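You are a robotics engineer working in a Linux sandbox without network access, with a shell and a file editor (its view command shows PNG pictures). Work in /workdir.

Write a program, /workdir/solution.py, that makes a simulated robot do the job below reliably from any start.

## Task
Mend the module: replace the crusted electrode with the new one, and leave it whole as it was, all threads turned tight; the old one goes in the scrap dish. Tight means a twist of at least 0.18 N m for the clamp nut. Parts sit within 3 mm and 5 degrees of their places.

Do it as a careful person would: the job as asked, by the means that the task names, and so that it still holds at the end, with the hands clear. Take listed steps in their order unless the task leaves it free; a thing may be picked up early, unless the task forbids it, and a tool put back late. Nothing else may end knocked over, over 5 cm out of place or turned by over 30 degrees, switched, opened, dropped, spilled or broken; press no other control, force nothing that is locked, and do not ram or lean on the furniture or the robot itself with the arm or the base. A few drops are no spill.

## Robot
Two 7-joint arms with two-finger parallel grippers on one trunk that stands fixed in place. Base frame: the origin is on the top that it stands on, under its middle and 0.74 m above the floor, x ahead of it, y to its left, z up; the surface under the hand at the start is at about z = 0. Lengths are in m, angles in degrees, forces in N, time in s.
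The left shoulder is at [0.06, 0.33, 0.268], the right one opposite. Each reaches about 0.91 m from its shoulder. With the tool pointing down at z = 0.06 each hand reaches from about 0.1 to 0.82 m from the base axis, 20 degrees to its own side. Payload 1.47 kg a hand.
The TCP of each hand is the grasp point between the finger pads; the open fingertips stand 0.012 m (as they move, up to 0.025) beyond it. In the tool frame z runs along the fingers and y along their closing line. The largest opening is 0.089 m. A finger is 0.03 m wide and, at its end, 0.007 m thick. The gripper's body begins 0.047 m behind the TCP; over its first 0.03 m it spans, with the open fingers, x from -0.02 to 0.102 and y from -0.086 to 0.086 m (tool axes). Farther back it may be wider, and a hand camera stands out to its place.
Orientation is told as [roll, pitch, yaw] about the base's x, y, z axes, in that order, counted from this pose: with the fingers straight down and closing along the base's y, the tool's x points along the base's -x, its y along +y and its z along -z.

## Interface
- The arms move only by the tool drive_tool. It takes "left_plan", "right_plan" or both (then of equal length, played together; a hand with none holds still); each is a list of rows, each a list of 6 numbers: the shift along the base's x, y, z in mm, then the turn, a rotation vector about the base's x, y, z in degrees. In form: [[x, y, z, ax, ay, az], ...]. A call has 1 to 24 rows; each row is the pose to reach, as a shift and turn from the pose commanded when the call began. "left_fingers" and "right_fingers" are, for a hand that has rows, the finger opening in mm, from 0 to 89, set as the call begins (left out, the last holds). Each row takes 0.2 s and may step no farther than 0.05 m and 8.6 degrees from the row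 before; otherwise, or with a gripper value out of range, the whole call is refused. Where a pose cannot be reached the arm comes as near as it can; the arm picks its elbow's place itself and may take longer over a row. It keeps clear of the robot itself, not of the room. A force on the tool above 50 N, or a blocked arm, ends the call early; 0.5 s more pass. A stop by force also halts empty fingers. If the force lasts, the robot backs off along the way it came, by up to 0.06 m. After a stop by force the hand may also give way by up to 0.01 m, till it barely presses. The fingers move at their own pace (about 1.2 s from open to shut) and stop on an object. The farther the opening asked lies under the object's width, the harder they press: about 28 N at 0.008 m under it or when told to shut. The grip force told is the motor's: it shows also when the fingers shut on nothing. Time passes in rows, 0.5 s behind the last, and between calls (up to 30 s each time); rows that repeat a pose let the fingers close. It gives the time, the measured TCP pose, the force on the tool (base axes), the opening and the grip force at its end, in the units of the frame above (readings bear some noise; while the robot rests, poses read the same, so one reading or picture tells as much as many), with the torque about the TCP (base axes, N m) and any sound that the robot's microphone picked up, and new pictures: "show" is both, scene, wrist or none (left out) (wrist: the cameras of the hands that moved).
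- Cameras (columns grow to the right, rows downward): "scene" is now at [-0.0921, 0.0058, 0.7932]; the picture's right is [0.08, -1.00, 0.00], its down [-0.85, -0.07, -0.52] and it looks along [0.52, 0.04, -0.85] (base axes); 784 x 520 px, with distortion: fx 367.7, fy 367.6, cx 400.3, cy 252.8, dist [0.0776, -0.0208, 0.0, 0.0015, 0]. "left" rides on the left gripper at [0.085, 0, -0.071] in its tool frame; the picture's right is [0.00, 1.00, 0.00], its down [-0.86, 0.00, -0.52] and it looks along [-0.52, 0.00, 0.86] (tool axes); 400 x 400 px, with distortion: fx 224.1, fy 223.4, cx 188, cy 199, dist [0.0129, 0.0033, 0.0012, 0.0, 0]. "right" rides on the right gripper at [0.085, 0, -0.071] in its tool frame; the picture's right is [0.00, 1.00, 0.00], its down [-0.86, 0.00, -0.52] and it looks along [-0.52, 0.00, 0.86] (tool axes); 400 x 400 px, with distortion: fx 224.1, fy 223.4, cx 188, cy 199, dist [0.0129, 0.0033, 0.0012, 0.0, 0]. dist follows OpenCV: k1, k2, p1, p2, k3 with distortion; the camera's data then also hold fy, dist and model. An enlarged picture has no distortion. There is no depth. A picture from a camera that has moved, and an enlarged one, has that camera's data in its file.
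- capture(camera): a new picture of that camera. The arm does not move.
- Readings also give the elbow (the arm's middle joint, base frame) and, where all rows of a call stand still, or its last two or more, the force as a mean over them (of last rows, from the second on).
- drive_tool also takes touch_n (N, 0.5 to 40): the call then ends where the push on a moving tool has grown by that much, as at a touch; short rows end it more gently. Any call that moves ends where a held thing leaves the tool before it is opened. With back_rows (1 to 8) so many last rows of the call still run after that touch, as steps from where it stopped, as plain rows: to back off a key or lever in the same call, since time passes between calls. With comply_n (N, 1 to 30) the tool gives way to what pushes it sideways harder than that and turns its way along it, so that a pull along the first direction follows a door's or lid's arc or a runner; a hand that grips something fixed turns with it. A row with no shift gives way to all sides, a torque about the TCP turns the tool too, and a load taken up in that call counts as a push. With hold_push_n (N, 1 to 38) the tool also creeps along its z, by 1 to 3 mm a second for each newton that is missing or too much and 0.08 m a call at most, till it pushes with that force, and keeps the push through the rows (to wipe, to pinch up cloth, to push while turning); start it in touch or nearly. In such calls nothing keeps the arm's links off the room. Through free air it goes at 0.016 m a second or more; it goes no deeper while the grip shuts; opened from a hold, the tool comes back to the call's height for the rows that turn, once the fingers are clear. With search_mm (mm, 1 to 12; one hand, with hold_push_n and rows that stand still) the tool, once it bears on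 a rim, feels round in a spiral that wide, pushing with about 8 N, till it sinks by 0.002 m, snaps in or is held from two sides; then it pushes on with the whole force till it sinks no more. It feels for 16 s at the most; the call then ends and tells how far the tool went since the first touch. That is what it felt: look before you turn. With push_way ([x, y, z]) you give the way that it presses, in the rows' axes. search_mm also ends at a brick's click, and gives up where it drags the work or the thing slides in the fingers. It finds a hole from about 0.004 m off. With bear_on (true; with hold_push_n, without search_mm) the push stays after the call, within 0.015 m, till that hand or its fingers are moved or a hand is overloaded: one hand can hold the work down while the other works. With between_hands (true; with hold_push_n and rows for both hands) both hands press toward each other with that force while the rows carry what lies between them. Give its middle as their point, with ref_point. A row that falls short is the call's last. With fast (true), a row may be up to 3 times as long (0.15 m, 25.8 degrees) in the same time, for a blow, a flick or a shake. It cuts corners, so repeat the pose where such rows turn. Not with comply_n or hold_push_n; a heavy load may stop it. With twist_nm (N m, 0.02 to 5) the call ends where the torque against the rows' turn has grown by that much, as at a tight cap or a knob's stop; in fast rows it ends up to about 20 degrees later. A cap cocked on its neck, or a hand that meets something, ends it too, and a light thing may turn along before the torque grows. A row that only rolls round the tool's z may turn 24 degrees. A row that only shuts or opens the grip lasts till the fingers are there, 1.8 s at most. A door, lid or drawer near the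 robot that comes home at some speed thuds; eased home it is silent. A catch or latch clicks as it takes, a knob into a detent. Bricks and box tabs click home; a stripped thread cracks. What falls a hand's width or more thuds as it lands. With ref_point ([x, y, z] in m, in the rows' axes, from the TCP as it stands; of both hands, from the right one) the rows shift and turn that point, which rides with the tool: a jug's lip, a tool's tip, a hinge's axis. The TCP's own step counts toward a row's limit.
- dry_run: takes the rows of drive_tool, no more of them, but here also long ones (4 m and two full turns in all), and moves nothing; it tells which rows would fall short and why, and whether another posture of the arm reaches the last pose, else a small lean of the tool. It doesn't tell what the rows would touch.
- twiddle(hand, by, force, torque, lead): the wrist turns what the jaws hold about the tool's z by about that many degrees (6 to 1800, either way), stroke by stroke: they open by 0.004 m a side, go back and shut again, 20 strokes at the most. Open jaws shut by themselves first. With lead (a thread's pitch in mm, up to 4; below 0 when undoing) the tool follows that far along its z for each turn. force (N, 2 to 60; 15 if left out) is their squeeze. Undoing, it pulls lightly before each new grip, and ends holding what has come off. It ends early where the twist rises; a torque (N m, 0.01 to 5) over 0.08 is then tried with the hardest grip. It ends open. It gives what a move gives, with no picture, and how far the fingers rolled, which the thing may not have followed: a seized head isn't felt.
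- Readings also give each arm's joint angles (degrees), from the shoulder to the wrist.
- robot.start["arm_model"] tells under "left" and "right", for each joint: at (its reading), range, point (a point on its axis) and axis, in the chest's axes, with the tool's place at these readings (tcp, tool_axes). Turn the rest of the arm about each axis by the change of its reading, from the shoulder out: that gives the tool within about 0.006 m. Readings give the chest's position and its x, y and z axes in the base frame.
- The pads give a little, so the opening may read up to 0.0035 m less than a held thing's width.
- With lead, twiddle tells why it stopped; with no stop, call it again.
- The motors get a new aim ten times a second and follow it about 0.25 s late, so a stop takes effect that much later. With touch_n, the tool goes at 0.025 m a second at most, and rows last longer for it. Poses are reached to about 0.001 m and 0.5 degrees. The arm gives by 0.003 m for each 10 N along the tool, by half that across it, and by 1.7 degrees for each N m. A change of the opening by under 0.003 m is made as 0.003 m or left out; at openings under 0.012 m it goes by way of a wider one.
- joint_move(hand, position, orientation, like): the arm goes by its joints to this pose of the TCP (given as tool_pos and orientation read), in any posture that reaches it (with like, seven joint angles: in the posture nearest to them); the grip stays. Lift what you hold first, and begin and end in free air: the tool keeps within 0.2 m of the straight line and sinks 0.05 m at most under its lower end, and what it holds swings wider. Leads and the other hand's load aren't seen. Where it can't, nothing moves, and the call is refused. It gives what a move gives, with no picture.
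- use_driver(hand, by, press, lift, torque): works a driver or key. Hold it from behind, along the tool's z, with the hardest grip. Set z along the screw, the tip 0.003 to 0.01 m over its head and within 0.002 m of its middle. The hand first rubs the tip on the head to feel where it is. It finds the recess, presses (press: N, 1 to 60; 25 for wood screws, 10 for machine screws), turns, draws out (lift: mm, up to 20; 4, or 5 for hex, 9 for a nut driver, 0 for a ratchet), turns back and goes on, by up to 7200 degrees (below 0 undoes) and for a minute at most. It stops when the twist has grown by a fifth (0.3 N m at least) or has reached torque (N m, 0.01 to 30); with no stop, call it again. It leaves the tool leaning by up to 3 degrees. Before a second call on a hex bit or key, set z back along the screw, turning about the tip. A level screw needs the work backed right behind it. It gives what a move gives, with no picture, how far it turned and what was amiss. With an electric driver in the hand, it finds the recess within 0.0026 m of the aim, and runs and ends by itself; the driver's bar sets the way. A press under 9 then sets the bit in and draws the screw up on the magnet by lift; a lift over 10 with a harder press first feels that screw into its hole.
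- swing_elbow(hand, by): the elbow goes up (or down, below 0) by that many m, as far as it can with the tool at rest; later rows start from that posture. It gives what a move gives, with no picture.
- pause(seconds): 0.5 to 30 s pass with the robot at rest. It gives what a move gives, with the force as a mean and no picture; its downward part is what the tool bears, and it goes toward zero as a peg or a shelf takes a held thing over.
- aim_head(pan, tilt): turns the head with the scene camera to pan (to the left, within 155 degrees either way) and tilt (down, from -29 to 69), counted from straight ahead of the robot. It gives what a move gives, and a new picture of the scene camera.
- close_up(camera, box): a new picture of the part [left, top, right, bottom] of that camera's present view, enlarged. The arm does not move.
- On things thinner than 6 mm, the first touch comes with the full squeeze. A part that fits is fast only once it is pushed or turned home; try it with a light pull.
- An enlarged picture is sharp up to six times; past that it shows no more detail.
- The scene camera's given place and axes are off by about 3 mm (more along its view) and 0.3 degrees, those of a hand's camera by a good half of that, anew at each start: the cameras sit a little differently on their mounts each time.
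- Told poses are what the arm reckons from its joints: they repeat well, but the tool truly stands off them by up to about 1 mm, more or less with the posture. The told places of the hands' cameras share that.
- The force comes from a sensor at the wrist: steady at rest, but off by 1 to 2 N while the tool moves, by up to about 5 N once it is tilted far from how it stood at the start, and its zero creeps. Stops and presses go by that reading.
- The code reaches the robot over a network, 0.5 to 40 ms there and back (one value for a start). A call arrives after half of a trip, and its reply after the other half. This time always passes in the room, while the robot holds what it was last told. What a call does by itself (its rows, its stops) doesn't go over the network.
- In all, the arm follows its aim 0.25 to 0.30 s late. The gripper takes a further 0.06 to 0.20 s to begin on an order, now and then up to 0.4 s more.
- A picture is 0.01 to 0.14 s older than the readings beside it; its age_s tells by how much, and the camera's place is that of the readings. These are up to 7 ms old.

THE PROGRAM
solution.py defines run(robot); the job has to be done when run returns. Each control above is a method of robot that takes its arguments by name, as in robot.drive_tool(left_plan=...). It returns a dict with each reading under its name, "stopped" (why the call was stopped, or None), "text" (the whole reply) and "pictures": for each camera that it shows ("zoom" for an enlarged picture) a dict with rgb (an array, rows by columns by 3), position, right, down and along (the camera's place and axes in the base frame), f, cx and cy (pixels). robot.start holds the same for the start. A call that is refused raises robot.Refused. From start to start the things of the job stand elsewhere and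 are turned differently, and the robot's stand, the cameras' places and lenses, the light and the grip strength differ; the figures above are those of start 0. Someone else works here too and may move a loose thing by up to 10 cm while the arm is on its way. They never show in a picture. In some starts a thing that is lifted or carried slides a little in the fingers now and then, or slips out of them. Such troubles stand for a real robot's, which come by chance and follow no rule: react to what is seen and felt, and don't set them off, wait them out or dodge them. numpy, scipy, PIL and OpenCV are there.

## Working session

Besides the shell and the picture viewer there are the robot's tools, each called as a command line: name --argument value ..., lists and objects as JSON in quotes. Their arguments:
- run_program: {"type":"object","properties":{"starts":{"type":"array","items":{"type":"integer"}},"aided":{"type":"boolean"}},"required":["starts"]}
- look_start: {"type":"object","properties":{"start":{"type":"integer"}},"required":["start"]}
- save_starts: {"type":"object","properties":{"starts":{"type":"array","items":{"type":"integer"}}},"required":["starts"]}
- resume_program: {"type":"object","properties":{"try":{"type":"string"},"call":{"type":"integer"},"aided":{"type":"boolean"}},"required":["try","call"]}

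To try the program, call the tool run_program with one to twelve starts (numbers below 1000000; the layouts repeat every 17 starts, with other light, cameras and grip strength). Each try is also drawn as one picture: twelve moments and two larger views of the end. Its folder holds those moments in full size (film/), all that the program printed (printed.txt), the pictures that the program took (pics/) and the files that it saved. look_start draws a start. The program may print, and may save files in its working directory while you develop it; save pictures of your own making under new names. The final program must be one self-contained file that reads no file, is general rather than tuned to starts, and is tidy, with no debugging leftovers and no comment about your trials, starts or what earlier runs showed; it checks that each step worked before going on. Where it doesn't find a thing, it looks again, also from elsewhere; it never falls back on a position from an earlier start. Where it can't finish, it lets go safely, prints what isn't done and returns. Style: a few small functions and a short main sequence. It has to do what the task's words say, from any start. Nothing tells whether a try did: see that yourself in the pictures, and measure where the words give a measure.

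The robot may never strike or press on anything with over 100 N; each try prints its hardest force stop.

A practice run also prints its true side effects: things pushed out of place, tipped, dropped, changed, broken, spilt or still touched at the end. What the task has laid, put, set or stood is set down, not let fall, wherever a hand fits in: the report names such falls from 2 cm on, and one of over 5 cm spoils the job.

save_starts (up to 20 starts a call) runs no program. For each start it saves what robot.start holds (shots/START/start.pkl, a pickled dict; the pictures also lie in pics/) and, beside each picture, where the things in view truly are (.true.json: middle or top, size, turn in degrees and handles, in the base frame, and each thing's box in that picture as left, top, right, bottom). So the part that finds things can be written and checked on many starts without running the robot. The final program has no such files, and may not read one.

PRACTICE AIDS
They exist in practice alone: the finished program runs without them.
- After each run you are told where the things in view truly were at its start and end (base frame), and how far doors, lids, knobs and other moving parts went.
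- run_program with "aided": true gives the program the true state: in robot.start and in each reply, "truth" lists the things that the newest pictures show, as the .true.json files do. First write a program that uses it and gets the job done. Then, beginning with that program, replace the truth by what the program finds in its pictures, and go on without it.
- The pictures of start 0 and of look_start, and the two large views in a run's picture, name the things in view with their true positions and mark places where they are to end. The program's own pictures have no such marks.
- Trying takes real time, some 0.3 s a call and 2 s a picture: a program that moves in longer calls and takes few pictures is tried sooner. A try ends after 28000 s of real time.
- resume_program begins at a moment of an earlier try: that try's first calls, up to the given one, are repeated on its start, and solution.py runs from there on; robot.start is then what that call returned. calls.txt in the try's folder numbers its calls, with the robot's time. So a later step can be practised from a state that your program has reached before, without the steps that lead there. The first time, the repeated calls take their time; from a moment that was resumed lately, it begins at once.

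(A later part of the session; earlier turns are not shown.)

run_program --starts '[300,302,303,304,305,309,310,311,312,313,314,316]' --aided true

```text
start 300: the program ran to its end; ended at 854 s after 491 calls; force stops 0; side effects: none; picture: runs/021_start300/film.png
truly, at the start (base frame, m): electrode module middle [0.235, 0.104, 0.061], turned -125.0 degrees; sodium electrode middle [0.267, 0.149, 0.076], turned -125.0 degrees; new electrode middle [0.25, 0.305, 0.023], turned 123.0 degrees; chloride electrode middle [0.235, 0.104, 0.076], turned -125.0 degrees; calcium electrode middle [0.218, 0.081, 0.076], turned -125.0 degrees; reference electrode middle [0.202, 0.058, 0.076], turned -125.0 degrees; clamp bar middle [0.234, 0.104, 0.105], turned -125.0 degrees; clamp nut middle [0.285, 0.176, 0.119], turned -125.0 degrees; clamp nut middle [0.184, 0.032, 0.119], turned -125.0 degrees; electrode cover middle [0.235, 0.104, 0.1], turned -125.0 degrees; crusted electrode middle [0.251, 0.127, 0.076], turned -125.0 degrees; dish top [0.203, -0.178, 0.004], turned -71.0 degrees; module leaflet middle [0.515, 0.218, 0.133], turned -88.0 degrees; scrap dish middle [0.203, -0.178, 0.013], turned -71.0 degrees
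truly, at the end (base frame, m): electrode module middle [0.234, 0.104, 0.061], turned -125.0 degrees; sodium electrode middle [0.266, 0.15, 0.076], turned -125.0 degrees; new electrode middle [0.25, 0.126, 0.076], turned 55.0 degrees; chloride electrode middle [0.234, 0.104, 0.076], turned -125.0 degrees; calcium electrode middle [0.217, 0.081, 0.076], turned -125.0 degrees; reference electrode middle [0.201, 0.059, 0.076], turned -125.0 degrees; clamp bar middle [0.234, 0.103, 0.105], turned -125.0 degrees; clamp nut middle [0.285, 0.176, 0.119], turned -88.0 degrees; clamp nut middle [0.183, 0.032, 0.119], turned -153.0 degrees; electrode cover middle [0.234, 0.104, 0.101], turned -125.0 degrees; crusted electrode middle [0.202, -0.179, 0.027], turned -72.0 degrees; dish top [0.203, -0.179, 0.004], turned -71.0 degrees; module leaflet middle [0.515, 0.218, 0.133], turned -88.0 degrees; black electrode plate middle [0.29, -0.427, 0.038], turned -90.0 degrees

start 302: the program ran to its end; ended at 960 s after 535 calls; force stops 0; side effects: none; picture: runs/021_start302/film.png
truly, at the start (base frame, m): electrode module middle [0.534, 0.06, 0.061], turned 168.0 degrees; sodium electrode middle [0.589, 0.048, 0.076], turned 168.0 degrees; new electrode middle [0.854, 0.133, 0.023], turned 51.0 degrees; chloride electrode middle [0.534, 0.06, 0.076], turned 168.0 degrees; calcium electrode middle [0.507, 0.066, 0.076], turned 168.0 degrees; reference electrode middle [0.479, 0.072, 0.076], turned 168.0 degrees; clamp bar middle [0.534, 0.06, 0.105], turned 168.0 degrees; clamp nut middle [0.62, 0.041, 0.119], turned 168.0 degrees; clamp nut middle [0.448, 0.079, 0.119], turned 168.0 degrees; electrode cover middle [0.534, 0.06, 0.1], turned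 168.0 degrees; crusted electrode middle [0.561, 0.054, 0.076], turned 168.0 degrees; dish top [0.282, 0.16, 0.004], turned -94.0 degrees; scrap dish middle [0.282, 0.16, 0.013], turned -94.0 degrees; module leaflet middle [0.574, -0.183, 0.133], turned 177.0 degrees
truly, at the end (base frame, m): electrode module middle [0.533, 0.061, 0.061], turned 168.0 degrees; sodium electrode middle [0.587, 0.049, 0.076], turned 168.0 degrees; new electrode middle [0.56, 0.055, 0.076], turned 168.0 degrees; chloride electrode middle [0.532, 0.061, 0.076], turned 168.0 degrees; calcium electrode middle [0.505, 0.066, 0.076], turned 168.0 degrees; reference electrode middle [0.478, 0.072, 0.076], turned 168.0 degrees; clamp bar middle [0.532, 0.061, 0.105], turned 168.0 degrees; clamp nut middle [0.619, 0.042, 0.119], turned -4.0 degrees; clamp nut middle [0.447, 0.079, 0.119], turned -12.0 degrees; electrode cover middle [0.533, 0.061, 0.101], turned 168.0 degrees; crusted electrode middle [0.282, 0.148, 0.027], turned 176.0 degrees; dish top [0.282, 0.16, 0.004], turned -94.0 degrees; module leaflet middle [0.574, -0.183, 0.133], turned 177.0 degrees
 504.0 SETBACK the new electrode does not go in

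start 303: the program ran to its end; ended at 1112 s after 624 calls; force stops 0; side effects: none; picture: runs/021_start303/film.png
truly, at the start (base frame, m): electrode module middle [0.475, 0.149, 0.061], turned -156.0 degrees; sodium electrode middle [0.526, 0.172, 0.076], turned -156.0 degrees; new electrode middle [0.849, -0.05, 0.023], turned -171.0 degrees; chloride electrode middle [0.475, 0.149, 0.076], turned -156.0 degrees; calcium electrode middle [0.45, 0.137, 0.076], turned -156.0 degrees; reference electrode middle [0.424, 0.126, 0.076], turned -156.0 degrees; clamp bar middle [0.475, 0.149, 0.105], turned -156.0 degrees; clamp nut middle [0.555, 0.185, 0.119], turned -156.0 degrees; clamp nut middle [0.395, 0.113, 0.119], turned -156.0 degrees; electrode cover middle [0.475, 0.149, 0.1], turned -156.0 degrees; crusted electrode middle [0.501, 0.16, 0.076], turned -156.0 degrees; dish top [0.161, 0.047, 0.004], turned 174.0 degrees; module leaflet middle [0.445, -0.264, 0.133], turned -162.0 degrees
truly, at the end (base frame, m): electrode module middle [0.475, 0.149, 0.061], turned -156.0 degrees; sodium electrode middle [0.526, 0.172, 0.076], turned -154.0 degrees; new electrode middle [0.501, 0.16, 0.076], turned -155.0 degrees; chloride electrode middle [0.474, 0.149, 0.076], turned -155.0 degrees; calcium electrode middle [0.449, 0.137, 0.076], turned -156.0 degrees; reference electrode middle [0.424, 0.125, 0.076], turned -156.0 degrees; clamp bar middle [0.475, 0.149, 0.105], turned -156.0 degrees; clamp nut middle [0.555, 0.185, 0.119], turned -77.0 degrees; clamp nut middle [0.395, 0.112, 0.119], turned -70.0 degrees; electrode cover middle [0.475, 0.148, 0.101], turned -156.0 degrees; crusted electrode middle [0.173, 0.045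, 0.027], turned -141.0 degrees; dish top [0.162, 0.047, 0.004], turned 174.0 degrees; module leaflet middle [0.445, -0.264, 0.133], turned -162.0 degrees
 515.7 SETBACK the new electrode does not go in
 795.7 SETBACK the nut does not get tight
1048.9 SETBACK the cover does not go in

start 304: the program ran to its end; ended at 966 s after 569 calls; force stops 0; side effects: none; picture: runs/021_start304/film.png
truly, at the start (base frame, m): electrode module middle [0.416, 0.22, 0.061], turned -91.0 degrees; sodium electrode middle [0.417, 0.276, 0.076], turned -91.0 degrees; new electrode middle [0.481, 0.434, 0.023], turned 67.0 degrees; chloride electrode middle [0.416, 0.22, 0.076], turned -91.0 degrees; calcium electrode middle [0.416, 0.192, 0.076], turned -91.0 degrees; reference electrode middle [0.415, 0.164, 0.076], turned -91.0 degrees; clamp bar middle [0.416, 0.22, 0.105], turned -91.0 degrees; clamp nut middle [0.418, 0.308, 0.119], turned -91.0 degrees; clamp nut middle [0.415, 0.132, 0.119], turned -91.0 degrees; electrode cover middle [0.416, 0.22, 0.1], turned -91.0 degrees; crusted electrode middle [0.417, 0.248, 0.076], turned -91.0 degrees; dish top [0.16, -0.024, 0.004], turned -154.0 degrees; module leaflet middle [0.498, -0.061, 0.133], turned -138.0 degrees; scrap dish middle [0.16, -0.024, 0.013], turned -154.0 degrees
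truly, at the end (base frame, m): electrode module middle [0.415, 0.22, 0.061], turned -91.0 degrees; new electrode middle [0.416, 0.248, 0.076], turned 89.0 degrees; chloride electrode middle [0.416, 0.22, 0.076], turned -91.0 degrees; calcium electrode middle [0.415, 0.192, 0.076], turned -91.0 degrees; reference electrode middle [0.414, 0.164, 0.076], turned -91.0 degrees; clamp bar middle [0.416, 0.221, 0.105], turned -91.0 degrees; clamp nut middle [0.417, 0.308, 0.119], turned -45.0 degrees; clamp nut middle [0.413, 0.132, 0.119], turned -29.0 degrees; electrode cover middle [0.416, 0.22, 0.101], turned -91.0 degrees; crusted electrode middle [0.159, -0.024, 0.027], turned -108.0 degrees; dish top [0.16, -0.025, 0.004], turned -154.0 degrees
 803.4 SETBACK the cover is nowhere to be seen
 868.1 SETBACK the cover is nowhere to be seen
 881.5 SETBACK the left hand touched something on its way down

start 305: the program ran to its end; ended at 477 s after 268 calls; force stops 0; side effects: none; picture: runs/021_start305/film.png
truly, at the start (base frame, m): electrode module middle [0.463, -0.09, 0.061], turned 8.0 degrees; sodium electrode middle [0.407, -0.097, 0.076], turned 8.0 degrees; new electrode middle [0.116, -0.159, 0.023], turned -14.0 degrees; chloride electrode middle [0.463, -0.09, 0.076], turned 8.0 degrees; calcium electrode middle [0.491, -0.086, 0.076], turned 8.0 degrees; reference electrode middle [0.518, -0.082, 0.076], turned 8.0 degrees; clamp bar middle [0.463, -0.09, 0.105], turned 8.0 degrees; clamp nut middle [0.376, -0.102, 0.119], turned 8.0 degrees; clamp nut middle [0.55, -0.078, 0.119], turned 8.0 degrees; electrode cover middle [0.463, -0.09, 0.1], turned 8.0 degrees; crusted electrode middle [0.435, -0.094, 0.076],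 turned 8.0 degrees; dish top [0.677, 0.073, 0.004], turned -32.0 degrees; module leaflet middle [0.343, 0.15, 0.133], turned 13.0 degrees
truly, at the end (base frame, m): electrode module middle [0.462, -0.09, 0.061], turned 8.0 degrees; sodium electrode middle [0.407, -0.098, 0.076], turned 8.0 degrees; new electrode middle [0.116, -0.159, 0.023], turned -14.0 degrees; chloride electrode middle [0.462, -0.09, 0.076], turned 8.0 degrees; calcium electrode middle [0.49, -0.086, 0.076], turned 8.0 degrees; reference electrode middle [0.518, -0.083, 0.076], turned 8.0 degrees; clamp bar middle [0.699, -0.309, 0.006], turned 39.0 degrees; clamp nut middle [0.24, -0.049, 0.008], turned 108.0 degrees; clamp nut middle [0.678, -0.21, 0.008], turned 111.0 degrees; electrode cover middle [0.501, -0.29, 0.055], turned 180.0 degrees; crusted electrode middle [0.676, 0.073, 0.027], turned 59.0 degrees; dish top [0.677, 0.072, 0.004], turned -32.0 degrees; module leaflet middle [0.343, 0.15, 0.133], turned 13.0 degrees
 428.9 SETBACK the new electrode has moved
 444.0 SETBACK the new electrode has moved
 457.9 SETBACK the new electrode has moved
 471.9 SETBACK the new electrode has moved
Stopped because the new electrode has moved. Not done: fit the new electrode, put the bar on, put a nut on, tighten it, put a nut on, tighten it, put the cover on, draw the hands back

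start 309: the program ran to its end; ended at 857 s after 496 calls; force stops 0; side effects: none; picture: runs/021_start309/film.png
truly, at the start (base frame, m): electrode module middle [0.585, -0.004, 0.061], turned 148.0 degrees; sodium electrode middle [0.632, -0.034, 0.076], turned 148.0 degrees; new electrode middle [0.745, 0.125, 0.023], turned -98.0 degrees; chloride electrode middle [0.585, -0.004, 0.076], turned 148.0 degrees; calcium electrode middle [0.561, 0.011, 0.076], turned 148.0 degrees; reference electrode middle [0.538, 0.026, 0.076], turned 148.0 degrees; clamp bar middle [0.585, -0.004, 0.105], turned 148.0 degrees; clamp nut middle [0.659, -0.051, 0.119], turned 148.0 degrees; clamp nut middle [0.51, 0.043, 0.119], turned 148.0 degrees; electrode cover middle [0.585, -0.004, 0.1], turned 148.0 degrees; crusted electrode middle [0.608, -0.019, 0.076], turned 148.0 degrees; dish top [0.295, 0.094, 0.004], turned -69.0 degrees; module leaflet middle [0.546, -0.279, 0.133], turned -169.0 degrees; scrap dish middle [0.295, 0.094, 0.013], turned -69.0 degrees
truly, at the end (base frame, m): electrode module middle [0.584, -0.004, 0.061], turned 147.0 degrees; sodium electrode middle [0.632, -0.034, 0.076], turned 147.0 degrees; new electrode middle [0.608, -0.019, 0.076], turned -32.0 degrees; chloride electrode middle [0.584, -0.004, 0.076], turned 147.0 degrees; calcium electrode middle [0.561, 0.011, 0.076], turned 147.0 degrees; reference electrode middle [0.537, 0.026, 0.076], turned 147.0 degrees; clamp bar middle [0.585, -0.004, 0.105], turned 147.0 degrees; clamp nut middle [0.659, -0.051, 0.119], turned 12.0 degrees; clamp nut middle [0.51, 0.043, 0.119], turned -122.0 degrees; electrode cover middle [0.584, -0.004, 0.101], turned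 147.0 degrees; crusted electrode middle [0.294, 0.095, 0.027], turned 156.0 degrees; dish top [0.295, 0.095, 0.004], turned -69.0 degrees; module leaflet middle [0.546, -0.279, 0.133], turned -169.0 degrees

start 310: the program ran to its end; ended at 406 s after 255 calls; force stops 0; side effects: em spent was dropped, not set down; picture: runs/021_start310/film.png
truly, at the start (base frame, m): electrode module middle [0.209, 0.074, 0.061], turned -142.0 degrees; sodium electrode middle [0.253, 0.108, 0.076], turned -142.0 degrees; chloride electrode middle [0.209, 0.074, 0.076], turned -142.0 degrees; calcium electrode middle [0.187, 0.057, 0.076], turned -142.0 degrees; reference electrode middle [0.164, 0.04, 0.076], turned -142.0 degrees; clamp bar middle [0.209, 0.074, 0.105], turned -142.0 degrees; clamp nut middle [0.279, 0.128, 0.119], turned -142.0 degrees; clamp nut middle [0.139, 0.02, 0.119], turned -142.0 degrees; electrode cover middle [0.209, 0.074, 0.1], turned -142.0 degrees; crusted electrode middle [0.231, 0.091, 0.076], turned -142.0 degrees; dish top [0.202, -0.192, 0.004], turned -83.0 degrees; module leaflet middle [0.497, 0.09, 0.133], turned -82.0 degrees; scrap dish middle [0.202, -0.192, 0.013], turned -83.0 degrees
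truly, at the end (base frame, m): electrode module middle [0.303, -0.033, 0.069], turned -30.0 degrees; sodium electrode middle [0.257, -0.002, 0.084], turned -30.0 degrees; new electrode middle [0.189, 0.37, 0.023], turned -36.0 degrees; chloride electrode middle [0.309, 0.156, 0.011], turned -97.0 degrees; calcium electrode middle [0.33, -0.044, 0.084], turned -30.0 degrees; reference electrode middle [0.354, -0.058, 0.084], turned -30.0 degrees; clamp bar middle [0.302, -0.039, 0.113], turned -19.0 degrees; clamp nut middle [0.217, -0.078, 0.008], turned -161.0 degrees; clamp nut middle [0.252, -0.05, 0.008], turned 89.0 degrees; electrode cover middle [0.461, 0.45, 0.055], turned -140.0 degrees; crusted electrode middle [0.291, -0.323, 0.013], turned 26.0 degrees; dish top [0.199, -0.192, 0.004], turned -86.0 degrees; red electrode plate middle [0.29, -0.469, 0.038], turned -90.0 degrees; casting gate middle [0.29, -0.511, 0.025], turned -90.0 degrees; black electrode plate middle [0.29, -0.427, 0.038], turned -90.0 degrees; casting gate middle [0.29, -0.553, 0.025], turned -90.0 degrees
 322.9 SETBACK the bar slipped out of the fingers
 356.4 SETBACK the crusted electrode slipped out of the fingers
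 372.4 SETBACK joint_move was refused: it found no way there; nothing moved
 376.1 SETBACK joint_move was refused: it found no way there; nothing moved
 403.9 SETBACK the crusted electrode is not where it is looked for
Stopped because the crusted electrode is not where it is looked for. Not done: scrap the crusted electrode, fit the new electrode, put the bar on, put a nut on, tighten it, put a nut on, tighten it, put the cover on, draw the hands back

start 311: the program ran to its end; ended at 823 s after 465 calls; force stops 0; side effects: none; picture: runs/021_start311/film.png
truly, at the start (base frame, m): electrode module middle [0.387, 0.332, 0.061], turned -152.0 degrees; sodium electrode middle [0.436, 0.358, 0.076], turned -152.0 degrees; new electrode middle [0.221, 0.503, 0.023], turned -107.0 degrees; chloride electrode middle [0.387, 0.332, 0.076], turned -152.0 degrees; calcium electrode middle [0.362, 0.319, 0.076], turned -152.0 degrees; reference electrode middle [0.337, 0.306, 0.076], turned -152.0 degrees; clamp bar middle [0.387, 0.332, 0.105], turned -152.0 degrees; clamp nut middle [0.465, 0.373, 0.119], turned -152.0 degrees; clamp nut middle [0.309, 0.291, 0.119], turned -152.0 degrees; electrode cover middle [0.387, 0.332, 0.1], turned -152.0 degrees; crusted electrode middle [0.412, 0.345, 0.076], turned -152.0 degrees; dish top [0.168, 0.116, 0.004], turned 168.0 degrees; module leaflet middle [0.413, -0.001, 0.133], turned -129.0 degrees; scrap dish middle [0.168, 0.116, 0.013], turned 168.0 degrees
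truly, at the end (base frame, m): electrode module middle [0.386, 0.332, 0.061], turned -153.0 degrees; sodium electrode middle [0.436, 0.357, 0.076], turned -153.0 degrees; new electrode middle [0.411, 0.345, 0.076], turned -152.0 degrees; chloride electrode middle [0.386, 0.332, 0.076], turned -153.0 degrees; calcium electrode middle [0.361, 0.319, 0.076], turned -153.0 degrees; reference electrode middle [0.336, 0.306, 0.076], turned -153.0 degrees; clamp bar middle [0.386, 0.331, 0.105], turned -153.0 degrees; clamp nut middle [0.464, 0.372, 0.119], turned 51.0 degrees; clamp nut middle [0.308, 0.291, 0.119], turned -82.0 degrees; electrode cover middle [0.386, 0.332, 0.101], turned -153.0 degrees; crusted electrode middle [0.181, 0.113, 0.027], turned -148.0 degrees; dish top [0.168, 0.115, 0.004], turned 167.0 degrees

start 312: the program ran to its end; ended at 817 s after 477 calls; force stops 0; side effects: none; picture: runs/021_start312/film.png
truly, at the start (base frame, m): electrode module middle [0.361, 0.211, 0.061], turned -120.0 degrees; sodium electrode middle [0.388, 0.259, 0.076], turned -120.0 degrees; new electrode middle [0.534, 0.314, 0.023], turned 70.0 degrees; chloride electrode middle [0.361, 0.211, 0.076], turned -120.0 degrees; calcium electrode middle [0.347, 0.187, 0.076], turned -120.0 degrees; reference electrode middle [0.333, 0.162, 0.076], turned -120.0 degrees; clamp bar middle [0.361, 0.211, 0.105], turned -120.0 degrees; clamp nut middle [0.404, 0.287, 0.119], turned -120.0 degrees; clamp nut middle [0.317, 0.134, 0.119], turned -120.0 degrees; electrode cover middle [0.361, 0.211, 0.1], turned -120.0 degrees; crusted electrode middle [0.374, 0.235, 0.076], turned -120.0 degrees; dish top [0.201, -0.086, 0.004], turned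 -136.0 degrees; module leaflet middle [0.502, -0.035, 0.133], turned -131.0 degrees; scrap dish middle [0.201, -0.086, 0.013], turned -136.0 degrees
truly, at the end (base frame, m): electrode module middle [0.36, 0.211, 0.061], turned -120.0 degrees; sodium electrode middle [0.388, 0.26, 0.076], turned -120.0 degrees; new electrode middle [0.374, 0.235, 0.076], turned 60.0 degrees; chloride electrode middle [0.36, 0.211, 0.076], turned -120.0 degrees; calcium electrode middle [0.346, 0.187, 0.076], turned -120.0 degrees; reference electrode middle [0.332, 0.162, 0.076], turned -120.0 degrees; clamp bar middle [0.361, 0.211, 0.105], turned -120.0 degrees; clamp nut middle [0.404, 0.287, 0.119], turned -172.0 degrees; clamp nut middle [0.317, 0.134, 0.119], turned 92.0 degrees; electrode cover middle [0.361, 0.211, 0.101], turned -120.0 degrees; crusted electrode middle [0.201, -0.087, 0.027], turned -135.0 degrees; dish top [0.201, -0.087, 0.004], turned -136.0 degrees

start 313: the program ran to its end; ended at 865 s after 484 calls; force stops 0; side effects: none; picture: runs/021_start313/film.png
truly, at the start (base frame, m): electrode module middle [0.457, 0.087, 0.061], turned 171.0 degrees; sodium electrode middle [0.512, 0.078, 0.076], turned 171.0 degrees; new electrode middle [0.741, 0.162, 0.023], turned -174.0 degrees; chloride electrode middle [0.457, 0.087, 0.076], turned 171.0 degrees; calcium electrode middle [0.429, 0.091, 0.076], turned 171.0 degrees; reference electrode middle [0.401, 0.096, 0.076], turned 171.0 degrees; clamp bar middle [0.457, 0.087, 0.105], turned 171.0 degrees; clamp nut middle [0.544, 0.073, 0.119], turned 171.0 degrees; clamp nut middle [0.37, 0.101, 0.119], turned 171.0 degrees; electrode cover middle [0.457, 0.087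, 0.1], turned 171.0 degrees; crusted electrode middle [0.484, 0.083, 0.076], turned 171.0 degrees; dish top [0.161, 0.083, 0.004], turned 163.0 degrees; module leaflet middle [0.418, -0.18, 0.133], turned 161.0 degrees; scrap dish middle [0.161, 0.083, 0.013], turned 163.0 degrees
truly, at the end (base frame, m): electrode module middle [0.455, 0.088, 0.061], turned 171.0 degrees; sodium electrode middle [0.511, 0.079, 0.076], turned 172.0 degrees; new electrode middle [0.483, 0.084, 0.076], turned -10.0 degrees; chloride electrode middle [0.455, 0.088, 0.076], turned 170.0 degrees; calcium electrode middle [0.428, 0.093, 0.076], turned 171.0 degrees; reference electrode middle [0.4, 0.098, 0.076], turned 171.0 degrees; clamp bar middle [0.456, 0.088, 0.105], turned 171.0 degrees; clamp nut middle [0.542, 0.074, 0.119], turned -11.0 degrees; clamp nut middle [0.368, 0.103, 0.119], turned 144.0 degrees; electrode cover middle [0.455, 0.089, 0.101], turned 171.0 degrees; crusted electrode middle [0.173, 0.079, 0.027], turned 163.0 degrees; dish top [0.161, 0.083, 0.004], turned 163.0 degrees; module leaflet middle [0.418, -0.18, 0.133], turned 161.0 degrees
 566.3 SETBACK the nut does not run down its thread

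start 314: the program ran to its end; ended at 72 s after 51 calls; force stops 0; side effects: none; picture: runs/021_start314/film.png
truly, at the start (base frame, m): electrode module middle [0.276, 0.19, 0.061], turned -157.0 degrees; sodium electrode middle [0.328, 0.212, 0.076], turned -157.0 degrees; new electrode middle [0.336, 0.394, 0.023], turned -100.0 degrees; chloride electrode middle [0.276, 0.19, 0.076], turned -157.0 degrees; calcium electrode middle [0.251, 0.179, 0.076], turned -157.0 degrees; reference electrode middle [0.225, 0.168, 0.076], turned -157.0 degrees; clamp bar middle [0.276, 0.19, 0.105], turned -157.0 degrees; clamp nut middle [0.357, 0.224, 0.119], turned -157.0 degrees; clamp nut middle [0.196, 0.155, 0.119], turned -157.0 degrees; electrode cover middle [0.276, 0.19, 0.1], turned -157.0 degrees; crusted electrode middle [0.302, 0.201, 0.076], turned -157.0 degrees; dish top [0.144, -0.028, 0.004], turned -158.0 degrees; module leaflet middle [0.466, -0.047, 0.133], turned -146.0 degrees; scrap dish middle [0.144, -0.028, 0.013], turned -158.0 degrees
truly, at the end (base frame, m): electrode module middle [0.276, 0.19, 0.061], turned -157.0 degrees; sodium electrode middle [0.327, 0.212, 0.076], turned -157.0 degrees; new electrode middle [0.336, 0.394, 0.023], turned -100.0 degrees; chloride electrode middle [0.276, 0.19, 0.076], turned -157.0 degrees; calcium electrode middle [0.25, 0.179, 0.076], turned -157.0 degrees; reference electrode middle [0.224, 0.168, 0.076], turned -157.0 degrees; clamp bar middle [0.276, 0.19, 0.105], turned -157.0 degrees; clamp nut middle [0.357, 0.225, 0.119], turned -157.0 degrees; clamp nut middle [0.195, 0.156, 0.119], turned -157.0 degrees; electrode cover middle [0.276, 0.19, 0.101], turned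 -157.0 degrees; crusted electrode middle [0.301, 0.201, 0.076], turned -157.0 degrees; dish top [0.144, -0.028, 0.004], turned -158.0 degrees; module leaflet middle [0.466, -0.047, 0.133], turned -146.0 degrees; scrap dish middle [0.144, -0.028, 0.013], turned -158.0 degrees
  51.1 SETBACK the cover slipped out of the fingers
  59.5 SETBACK there is no room to turn the nut
  63.3 SETBACK there is no room to turn the nut
  67.1 SETBACK there is no room to turn the nut
  70.4 SETBACK there is no room to turn the nut
Stopped because there is no room to turn the nut. Not done: take a nut off, take a nut off, take the bar off, find the crusted electrode, scrap the crusted electrode, fit the new electrode, put the bar on, put a nut on, tighten it, put a nut on, tighten it, put the cover on, draw the hands back

start 316: the program ran to its end; ended at 937 s after 541 calls; force stops 0; side effects: none; picture: runs/021_start316/film.png
truly, at the start (base frame, m): electrode module middle [0.237, 0.072, 0.061], turned -127.0 degrees; sodium electrode middle [0.27, 0.117, 0.076], turned -127.0 degrees; new electrode middle [0.01, -0.149, 0.023], turned 4.0 degrees; chloride electrode middle [0.237, 0.072, 0.076], turned -127.0 degrees; calcium electrode middle [0.22, 0.049, 0.076], turned -127.0 degrees; reference electrode middle [0.204, 0.027, 0.076], turned -127.0 degrees; clamp bar middle [0.237, 0.072, 0.105], turned -127.0 degrees; clamp nut middle [0.29, 0.142, 0.119], turned -127.0 degrees; clamp nut middle [0.185, 0.001, 0.119], turned -127.0 degrees; electrode cover middle [0.237, 0.072, 0.1], turned -127.0 degrees; crusted electrode middle [0.254, 0.094, 0.076], turned -127.0 degrees; dish top [0.221, -0.215, 0.004], turned -85.0 degrees; module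 leaflet middle [0.512, -0.109, 0.133], turned -93.0 degrees; scrap dish middle [0.221, -0.215, 0.013], turned -85.0 degrees
truly, at the end (base frame, m): electrode module middle [0.236, 0.071, 0.061], turned -126.0 degrees; sodium electrode middle [0.269, 0.116, 0.076], turned -126.0 degrees; new electrode middle [0.252, 0.093, 0.076], turned -126.0 degrees; chloride electrode middle [0.236, 0.071, 0.076], turned -126.0 degrees; calcium electrode middle [0.219, 0.048, 0.076], turned -126.0 degrees; reference electrode middle [0.203, 0.026, 0.076], turned -126.0 degrees; clamp bar middle [0.236, 0.071, 0.105], turned -127.0 degrees; clamp nut middle [0.288, 0.141, 0.119], turned 111.0 degrees; clamp nut middle [0.184, 0.0, 0.119], turned 149.0 degrees; electrode cover middle [0.236, 0.071, 0.101], turned -126.0 degrees; crusted electrode middle [0.222, -0.213, 0.027], turned -129.0 degrees; dish top [0.221, -0.215, 0.004], turned -85.0 degrees; module leaflet middle [0.512, -0.109, 0.133], turned -93.0 degrees
```

```bash
cd /workdir && grep -h -B12 -A6 "slip " runs/021_start314/log.txt | cut -c1-200; echo ------; grep -B10 -A40 "slip bar" runs/021_start310/log.txt | grep -v settle | cut -c1-200
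```

```text
  32.4 travel left [0.0]
  34.9 travel left [0.0]
  37.3 travel left [0.0]
  39.7 calibrate [0.68 0.68 1.   0.93] (0.6 2.3 0.5 | -0.1 0.1 0.0) truth err 0.3 -0.3 yaw 0.2 z 0.061 tilt 0
  39.7 == take the cover off
  41.3 travel left [0.03]
  43.5 locate module [0.86 0.83 1.   1.  ] 0.92 (-0.1 0.1 -0.0 | 0.0 -0.0 -0.0) truth err 0.2 -0.2 yaw 0.2 z 0.061 tilt 0
  44.2 locate module [0.88 0.81 1.   1.  ] 0.92 (-0.1 -0.2 -0.0 | 0.0 -0.0 0.0) truth err 0.1 -0.4 yaw 0.2 z 0.061 tilt 0
  47.0    settle (-0.4 -0.1 -0.2 | -0.4 0.1 -0.1)
  47.0 at grip (-0.4 -0.1 -0.2 | -0.4 0.1 -0.1)
  48.5 gap cover 0.0139 27.7 [ 0.  -0.9 -0.3]
  48.5 hold cover [0.61 0.29 0.61] (0.6 -0.7 -0.0 | -0.0 0.0 -0.0) (0.8 -0.0 -0.3 | 0.3 0.2 -0.0)
  51.1 slip cover at [0.277 0.19  0.131]
  51.1    truth {'centre': [0.276, 0.19, 0.101], 'yaw': -157.0, 'tilt': 0}
  51.1    truth {'centre': [0.276, 0.19, 0.101], 'yaw': -157.0, 'tilt': 0}
  51.1 SETBACK the cover slipped out of the fingers
  55.0 == take a nut off
  56.9 travel left [0.0]
  59.5 locate module [0.65 1.   1.  ] 0.88 (-0.3 0.5 0.0 | 0.0 0.0 -0.1) truth err -0.2 0.1 yaw 0.1 z 0.061 tilt 0
------
 291.1 travel left [0.0]
 305.2 set_down nut True (0.2 -0.4 -0.3 | 0.2 0.3 0.1)
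 310.9 == take the bar off
 311.8 travel left [0.0]
 313.9 locate module [0.96] 0.96 (-0.1 -0.5 -0.0 | 0.0 -0.0 -0.0) truth err -0.2 -0.4 yaw -0.4 z 0.061 tilt 0
 316.6 locate module [0.94] 0.94 (0.4 0.3 -0.0 | -0.0 0.0 -0.0) truth err 0.1 -0.1 yaw -0.4 z 0.061 tilt 0
 318.9 at grip (-0.1 0.3 0.2 | 0.1 0.1 0.1)
 320.2 gap bar 0.0199 27.7 [ 0.1 -0.2  0. ]
 320.2 hold bar [0.85 0.69 0.93] (-0.5 -0.1 0.0 | -0.0 0.0 0.2) (-0.1 0.0 0.2 | -0.1 0.0 -0.0)
 322.9 slip bar at [0.208 0.073 0.176]
 322.9    truth {'centre': [0.209, 0.074, 0.105], 'yaw': -142.0, 'tilt': 0}
 322.9    truth {'centre': [0.209, 0.074, 0.105], 'yaw': -142.0, 'tilt': 0}
 322.9 SETBACK the bar slipped out of the fingers
 326.8 == find the crusted electrode
 326.8 travel left [0.0]
 329.2 locate module [0.58 0.45 0.53 0.59] 0.54 (-0.4 -0.4 0.0 | -0.0 -0.0 0.1) truth err -0.2 -0.5 yaw -0.3 z 0.061 tilt 0
 329.2 direction [array([0.58, 0.44, 0.53, 0.59]), array([0.62, 0.  , 0.51, 0.  ])]
 329.2 == scrap the crusted electrode
 332.4 travel left [0.0]
 335.0 locate module [0.75 0.41 0.44 0.5 ] 0.52 (-0.1 0.0 -0.0 | -0.0 0.0 -0.1) truth err -0.3 -0.4 yaw -0.4 z 0.061 tilt 0
 340.1 locate module [0.46 0.48 0.46 0.59] 0.5 (0.3 0.4 -0.0 | -0.0 0.0 -0.1) truth err -0.0 0.0 yaw -0.5 z 0.061 tilt 0
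 344.9 at grip (0.1 -0.2 0.3 | -0.2 -0.3 0.2)
 346.4 gap crusted electrode 0.026 28.2 [ 0.  -0.5 -0.1]
 346.4 hold crusted electrode [0.05] (0.1 -0.9 0.0 | -0.0 -0.0 -0.9) (0.0 0.0 0.2 | -0.2 0.1 0.0)
 350.5 travel left [0.0]
 354.6 locate dish [0.] 0.0 (0.0 -0.4 -0.0 | 0.0 0.0 0.4) truth err 3.1 -0.2 yaw 0.4 z 0.013 tilt 0
 354.6 hunt dish []
 354.6 travel left [0.0]
 356.4 slip crusted electrode at [ 0.296 -0.073  0.24 ]
 356.4    truth {'centre': [0.291, -0.323, 0.013], 'yaw': 26.0, 'tilt': 90}
 356.4    truth {'centre': [0.291, -0.323, 0.013], 'yaw': 26.0, 'tilt': 90}
 356.4 SETBACK the crusted electrode slipped out of the fingers
 362.4 travel left [0.0]
 363.4 locate crusted electrode [0.07] 0.07 (-5.5 -5.0 0.0 | 0.0 -0.0 3.2) truth err -0.2 244.5 yaw -71.1 z 0.013 tilt 90
 363.4 hunt crusted electrode []
 363.4 travel left [0.0]
 368.0 travel right [0.0]
 368.9 hunt crusted electrode ['0.90 0.271 -0.475', '0.71 0.306 -0.469', '0.62 0.305 -0.471', '0.52 0.276 -0.544', '0.51 0.306 -0.541', '0.50 0.274 -0.542']
 368.9 travel left [73.1, 83.55, 26.79, 40.0, 36.3, 33.31]
 372.4 SETBACK joint_move was refused: it found no way there; nothing moved
 376.1 travel left [98.72, 145.31, 172.44, 164.93, 153.42, 161.13]
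 376.1 SETBACK joint_move was refused: it found no way there; nothing moved
 380.6 travel left [0.0]
 382.9 travel right [0.0]
 384.9 locate crusted electrode [0.49] 0.5 (28.6 98.4 -0.0 | 0.0 -0.0 -6.9) truth err 8.2 -53.2 yaw -26.8 z 0.013 tilt 90
 384.9 travel right [0.0]
 386.4 locate crusted electrode [0.3] 0.3 (2.5 6.4 -0.0 | -0.0 0.0 3.5) truth err 10.7 -46.7 yaw -23.3 z 0.013 tilt 90
 386.4 hunt crusted electrode []
 386.4 travel right [0.0]
```

```bash
cd /workdir && for s in 300 302 303 304 305 309 310 311 312 313 314 316; do echo "== $s"; grep "work_in" runs/021_start$s/log.txt | awk '{n=$3; if($3=="new"){z=$7} else {z=$6}; if(n!=p){printf " | %s",n}; printf " %s",z; p=n} END{print ""}'; grep " hold " runs/021_start$s/log.txt | python3 -c "
import sys,re
for l in sys.stdin:
    m=re.findall(r'\(([^)]*)\)',l); v=[float(x) for x in m[0].replace('|','').split()]
    if abs(v[2])>1: print('   slide',l.strip()[:150])
"; done
```

```text
== 300
 | new 15.6 0.6 | bar -0.1 | nut 4.2 0.8 4.0 0.5 | cover -0.5
   slide 831.0 hold cover [0.65 0.48 0.67] (0.1 0.0 1.1 | 0.0 0.0 0.1) (0.5 -0.1 0.4 | 0.0 -0.0 -0.0)
== 302
 | new 6.9 6.9 6.9 6.9 6.8 8.8 -0.5 | bar 22.1 -0.7 | nut 4.3 0.4 3.4 0.0 | cover -0.0
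   slide 937.3 hold cover [0.62 0.4  0.58] (-0.4 -0.2 4.3 | 0.0 -0.0 0.1) (1.1 0.3 1.0 | -0.0 0.2 -0.0)
== 303
 | new 21.1 17.6 9.4 1.8 1.7 14.1 -0.5 | bar 15.7 11.3 -0.8 | nut 4.8 0.7 5.1 0.3 | cover 6.2 6.1 5.9 6.0 6.2 -0.9
   slide 416.5 hold new electrode [0.57] (2.0 -1.1 2.0 | 0.4 -0.0 -0.4) (-0.6 -0.0 0.4 | -0.1 -0.0 -0.2)
   slide 472.1 hold new electrode [0.7] (-0.1 -0.2 2.2 | -0.0 -0.0 0.0) (0.6 -0.0 0.2 | 0.2 -0.1 0.4)
   slide 1089.7 hold cover [0.73 0.48 0.67] (0.1 0.2 8.3 | 0.0 0.0 -0.3) (0.0 0.0 0.1 | -0.0 -0.1 0.3)
== 304
 | new 15.5 3.7 -0.4 | bar 11.1 -0.6 | nut 4.0 0.3 0.7 | cover -0.5
== 305

== 309
 | new 11.1 0.3 | bar -1.0 | nut 4.1 0.3 3.8 0.4 | cover -0.5
   slide 389.6 hold new electrode [0.2] (-6.6 -0.2 6.7 | 0.1 0.0 0.1) (0.8 -0.0 -0.0 | -0.0 0.2 0.0)
   slide 491.8 hold bar [0.81 1.   0.89] (0.4 -0.5 1.2 | -0.0 -0.0 0.0) (-0.4 0.1 0.2 | 0.1 -0.0 0.1)
== 310

== 311
 | new 16.4 14.7 3.3 0.5 0.5 | bar -0.4 | nut 4.3 0.2 3.5 -0.2 | cover -1.1
== 312
 | new 16.2 4.1 0.6 | bar 12.4 0.2 | nut 0.6 0.2 | cover -0.4
   slide 417.3 hold new electrode [0.98] (-0.1 0.0 1.7 | 0.0 -0.0 -0.0) (0.6 -0.4 0.5 | 0.0 -0.1 -0.2)
   slide 468.8 hold bar [1.   1.   0.91] (-0.6 -0.5 2.5 | -0.0 0.0 -0.1) (0.1 0.2 0.8 | 0.2 0.1 0.1)
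== 313
 | new 22.8 21.3 15.1 5.6 0.3 | bar 11.6 -0.7 | nut 3.9 0.4 4.7 0.9 | cover -0.5
== 314

== 316
 | new 7.5 -0.3 | bar 22.6 11.6 5.0 -0.9 -0.9 | nut 0.1 0.4 | cover -0.0
   slide 469.5 hold new electrode [0.55] (3.8 0.0 -2.5 | -1.9 -0.0 -2.9) (0.6 0.0 -0.0 | -0.0 0.3 -0.0)
```

```bash
cd /workdir && for s in 302 303; do echo "=== $s"; sed -n '/fit the new/,/put the bar/p' runs/021_start$s/log.txt | grep -v "settle\|travel" | cut -c1-170; done; echo; sed -n '/put the cover/,$p' runs/021_start303/log.txt | grep -v "settle\|travel" | cut -c1-170
```

```text
=== 302
 390.0 == fit the new electrode
 395.5 locate new electrode [0.94] 0.94 (-1.3 -2.5 -0.0 | 0.0 0.0 -5.0) truth err -0.4 0.7 yaw -0.8 z 0.023 tilt 0
 401.6 locate new electrode [1.] 1.0 (0.0 -0.9 -0.0 | 0.0 0.0 0.4) truth err -0.3 -0.2 yaw -0.5 z 0.023 tilt 0
 406.9 at grip (0.3 0.2 -0.5 | -0.2 0.2 0.0)
 408.9 gap new electrode 0.0224 27.5 [ 0.2 -0.2 -0.4]
 408.9 hold new electrode [0.86] (1.6 0.2 1.0 | 0.5 0.0 -0.8) (-0.6 -0.0 0.1 | 0.2 -0.0 0.1)
 430.8 set_down new electrode True (0.1 -0.5 0.0 | 0.0 0.0 0.2)
 438.6 locate new electrode [1.] 1.0 (0.2 -1.0 -0.0 | -0.0 0.0 0.4) truth err -0.5 -0.6 yaw 0.6 z 0.023 tilt 0
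 443.7 locate new electrode [1.] 1.0 (-0.4 0.1 -0.0 | 0.0 -0.0 -0.7) truth err -1.0 -0.4 yaw -0.0 z 0.023 tilt 0
 448.8 at grip (-0.3 -0.7 0.5 | -0.1 0.1 -0.2)
 450.6 gap new electrode 0.026 27.0 [ 0.1 -0.1 -0.7]
 450.6 hold new electrode [0.85] (0.5 -0.1 0.0 | -0.0 0.0 0.8) (-0.4 0.0 0.5 | -0.1 -0.1 -0.0)
 458.2 locate module [0.71 1.   1.   1.  ] 0.93 (0.5 0.8 -0.0 | 0.0 -0.0 0.1) truth err -0.3 0.3 yaw -0.2 z 0.061 tilt 0
 458.2 hold new electrode [0.91] (-0.0 0.2 -0.4 | 0.0 -0.0 -0.0) (0.1 -0.1 0.5 | -0.1 -0.1 0.8)
 471.2 work_in new electrode (0.6 -0.4 6.9 | -0.0 -0.0 -0.3) [0.5 0.1 0.1]
 476.6 work_in new electrode (0.7 -0.5 6.9 | 0.0 0.1 -0.2) [-0.8  0.5  3.5]
 481.9 work_in new electrode (0.8 -0.4 6.9 | 0.0 0.1 -0.1) [-0.8  0.   3.6]
 487.2 work_in new electrode (0.7 -0.3 6.9 | -0.0 -0.1 -0.0) [ 0.8 -0.2  2.9]
 504.0 work_in new electrode (0.8 -0.4 6.8 | 0.1 -0.0 -0.3) [3.4 0.6 2.9]
 504.0 SETBACK the new electrode does not go in
 520.4 set_down new electrode True (1.1 0.3 7.0 | -0.0 -0.1 0.0)
 527.1 locate new electrode [1.] 1.0 (-0.8 -0.1 -0.0 | -0.0 -0.0 1.1) truth err 0.5 0.2 yaw 0.1 z 0.023 tilt 0
 532.3 locate new electrode [0.96] 0.96 (0.2 -0.7 -0.0 | 0.0 0.0 -0.4) truth err 0.7 -0.5 yaw -0.3 z 0.023 tilt 0
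 537.4 at grip (0.3 0.4 0.2 | -0.1 -0.1 0.1)
 538.9 gap new electrode 0.026 28.0 [ 0.   0.2 -0.4]
 538.9 hold new electrode [1.] (0.1 0.3 0.0 | 0.0 -0.0 -0.2) (-0.3 0.0 -0.0 | 0.0 -0.1 -0.0)
 544.4 locate module [0.94 1.   1.   1.  ] 0.98 (-0.0 -0.8 0.0 | 0.0 -0.0 0.0) truth err -0.3 -0.5 yaw -0.2 z 0.061 tilt 0
 544.4 hold new electrode [1.] (-0.1 0.0 0.7 | -0.0 -0.0 0.0) (-0.1 0.3 -0.0 | 0.0 -0.1 -0.2)
 556.2 work_in new electrode (0.4 -0.2 8.8 | -0.2 -0.3 0.2) [ 1.5 -0.3 -1.3]
 561.5 work_in new electrode (0.9 -0.5 -0.5 | -0.0 -0.2 0.1) [0.8 0.4 2.6]
 566.1 == put the bar on
=== 303
 392.5 == fit the new electrode
 403.7 locate new electrode [0.34] 1.0 (-5.0 4.4 -0.0 | 0.0 -0.0 87.0) truth err 0.2 1.0 yaw -0.3 z 0.023 tilt 0
 411.0 locate new electrode [0.58] 0.62 (-1.6 0.5 -0.0 | 0.0 0.0 -178.5) truth err -1.4 1.5 yaw 1.2 z 0.023 tilt 0
 415.0 at grip (0.1 -0.4 0.2 | 0.2 -0.0 0.2)
 416.5 gap new electrode 0.0261 27.9 [0.1 0.1 0.7]
 416.5 hold new electrode [0.57] (2.0 -1.1 2.0 | 0.4 -0.0 -0.4) (-0.6 -0.0 0.4 | -0.1 -0.0 -0.2)
 436.6 set_down new electrode True (0.2 0.2 0.6 | -0.4 -0.1 -0.2)
 451.3 locate new electrode [1.] 1.0 (-0.1 -1.5 -0.0 | -0.0 0.0 0.1) truth err -0.9 -0.9 yaw -0.2 z 0.023 tilt 0
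 456.5 locate new electrode [1.] 1.0 (-0.4 1.2 -0.0 | -0.0 -0.0 0.8) truth err -1.3 0.3 yaw 0.6 z 0.023 tilt 0
 459.4 at grip (0.0 -0.2 0.2 | 0.2 0.1 -0.0)
 461.0 gap new electrode 0.0261 27.8 [ 0.6  0.4 -0.3]
 461.0 hold new electrode [0.89] (0.7 -0.0 0.0 | -0.0 -0.0 0.4) (-0.0 0.0 0.2 | 0.2 -0.1 0.0)
 472.1 locate module [0.63 0.94 1.   0.98] 0.89 (-0.4 -0.7 -0.0 | -0.0 0.0 0.1) truth err -0.1 -1.1 yaw 0.5 z 0.061 tilt 0
 472.1 hold new electrode [0.7] (-0.1 -0.2 2.2 | -0.0 -0.0 0.0) (0.6 -0.0 0.2 | 0.2 -0.1 0.4)
 482.9 work_in new electrode (0.0 -0.0 21.1 | -0.0 0.1 0.3) [0.4 0.  0.3]
 488.2 work_in new electrode (1.3 0.9 17.6 | 0.2 -0.2 0.1) [3.7 1.7 2.9]
 493.6 work_in new electrode (2.4 1.5 9.4 | 0.5 -0.6 0.2) [6.3 2.8 0.9]
 498.9 work_in new electrode (2.7 1.9 1.8 | 0.1 -0.4 -0.0) [5.  3.7 2.6]
 515.7 work_in new electrode (2.9 2.6 1.7 | -0.6 -0.2 1.6) [2.4 6.  3.5]
 515.7 SETBACK the new electrode does not go in
 532.7 set_down new electrode True (0.5 0.1 5.8 | -0.0 0.1 0.1)
 539.3 locate new electrode [0.96] 0.96 (-2.3 -2.0 -0.0 | 0.0 -0.0 0.4) truth err 1.3 -1.2 yaw 0.6 z 0.023 tilt 0
 544.5 locate new electrode [1.] 1.0 (0.4 1.1 -0.0 | -0.0 0.0 -0.3) truth err 1.7 -0.1 yaw 0.3 z 0.023 tilt 0
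 548.2 at grip (-0.3 0.1 0.7 | -0.2 0.2 0.2)
 549.7 gap new electrode 0.0261 27.8 [ 0.7  0.3 -0.1]
 549.7 hold new electrode [0.91] (0.7 -0.3 -0.0 | 0.0 -0.0 0.7) (0.4 -0.0 0.6 | 0.1 0.2 -0.0)
 558.1 locate module [0.85 0.98 1.   0.98] 0.95 (0.9 0.2 -0.0 | 0.0 0.0 0.1) truth err 0.8 -0.9 yaw 0.6 z 0.061 tilt 0
 558.1 hold new electrode [0.83] (-0.1 0.2 0.2 | -0.0 0.0 -0.0) (1.1 -0.3 0.6 | 0.1 0.2 0.7)
 569.3 work_in new electrode (-0.7 -0.1 14.1 | 0.0 0.1 0.2) [0. 0. 0.]
 574.6 work_in new electrode (-0.8 0.2 -0.5 | -0.2 0.0 -0.1) [-3.5  0.5  3.7]
 579.3 == put the bar on

 981.3 == put the cover on
 984.3 locate cover [0.92 0.92 0.75] 0.86 (-0.3 -0.8 -0.0 | -0.0 -0.0 -0.1) truth err -0.2 -0.4 yaw 0.0 z 0.055 tilt 0
 987.0 locate cover [0.83 0.79 0.69] 0.77 (-0.1 0.4 -0.0 | -0.0 -0.0 0.1) truth err -0.2 0.1 yaw 0.1 z 0.055 tilt 0
 990.7 at grip (-0.3 -0.2 0.2 | 0.0 -0.1 0.1)
 992.0 gap cover 0.0141 27.5 [-0.4  0.1 -0.2]
 992.0 hold cover [0.54 0.49 0.49] (0.1 0.0 0.0 | -0.0 0.0 0.2) (0.1 -0.0 0.1 | -0.1 -0.1 -0.0)
1000.5 locate module [0.56 1.   1.  ] 0.85 (0.3 -1.2 0.0 | -0.0 -0.0 -0.0) truth err -0.0 -1.5 yaw 0.7 z 0.061 tilt 0
1000.5 hold cover [0.62 0.42 0.55] (-0.1 0.5 0.9 | 0.0 -0.0 -0.0) (0.1 0.0 0.1 | -0.1 -0.1 0.2)
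1016.1 work_in cover (0.2 0.1 6.2 | -0.1 -0.0 -0.2) [-0.1  0.5  0.3]
1021.5 work_in cover (0.7 0.5 6.1 | -0.2 -0.1 -0.2) [-1.1  0.3  2.7]
1026.8 work_in cover (0.3 0.5 5.9 | -0.0 -0.2 -0.2) [-0.4  0.8  2.7]
1032.2 work_in cover (-0.1 0.5 6.0 | 0.0 -0.1 -0.0) [-0.6  0.7  0.8]
1048.9 work_in cover (1.2 2.3 6.2 | -1.2 0.3 -0.3) [-1.6 -1.9  4.3]
1048.9 SETBACK the cover does not go in
1065.9 set_down cover True (-0.8 -0.3 7.1 | 0.2 0.2 -0.5)
1072.1 locate cover [0.9  0.87 0.76] 0.84 (0.0 0.0 -0.0 | -0.0 -0.0 0.1) truth err -0.0 -0.9 yaw 0.7 z 0.055 tilt 0
1074.9 locate cover [0.9  0.69 0.62] 0.73 (0.2 0.4 -0.0 | -0.0 0.0 -0.1) truth err 0.2 -0.5 yaw 0.6 z 0.055 tilt 0
1079.4 at grip (0.1 0.3 0.1 | -0.1 -0.1 0.1)
1080.7 gap cover 0.0141 28.0 [-0.5 -0.2  0.3]
1080.7 hold cover [0.57 0.35 0.35] (0.4 0.0 0.0 | -0.0 -0.0 0.3) (-0.4 0.0 0.1 | -0.0 -0.1 -0.0)
1089.7 locate module [0.52 1.   1.  ] 0.84 (-0.1 -0.1 0.0 | -0.0 -0.0 -0.3) truth err -0.1 -1.6 yaw 0.4 z 0.061 tilt 0
1089.7 hold cover [0.73 0.48 0.67] (0.1 0.2 8.3 | 0.0 0.0 -0.3) (0.0 0.0 0.1 | -0.0 -0.1 0.3)
1106.4 work_in cover (-0.1 -0.4 -0.9 | 0.0 -0.1 0.2) [-1.1  1.7  1.9]
1109.7 == draw the hands back
```

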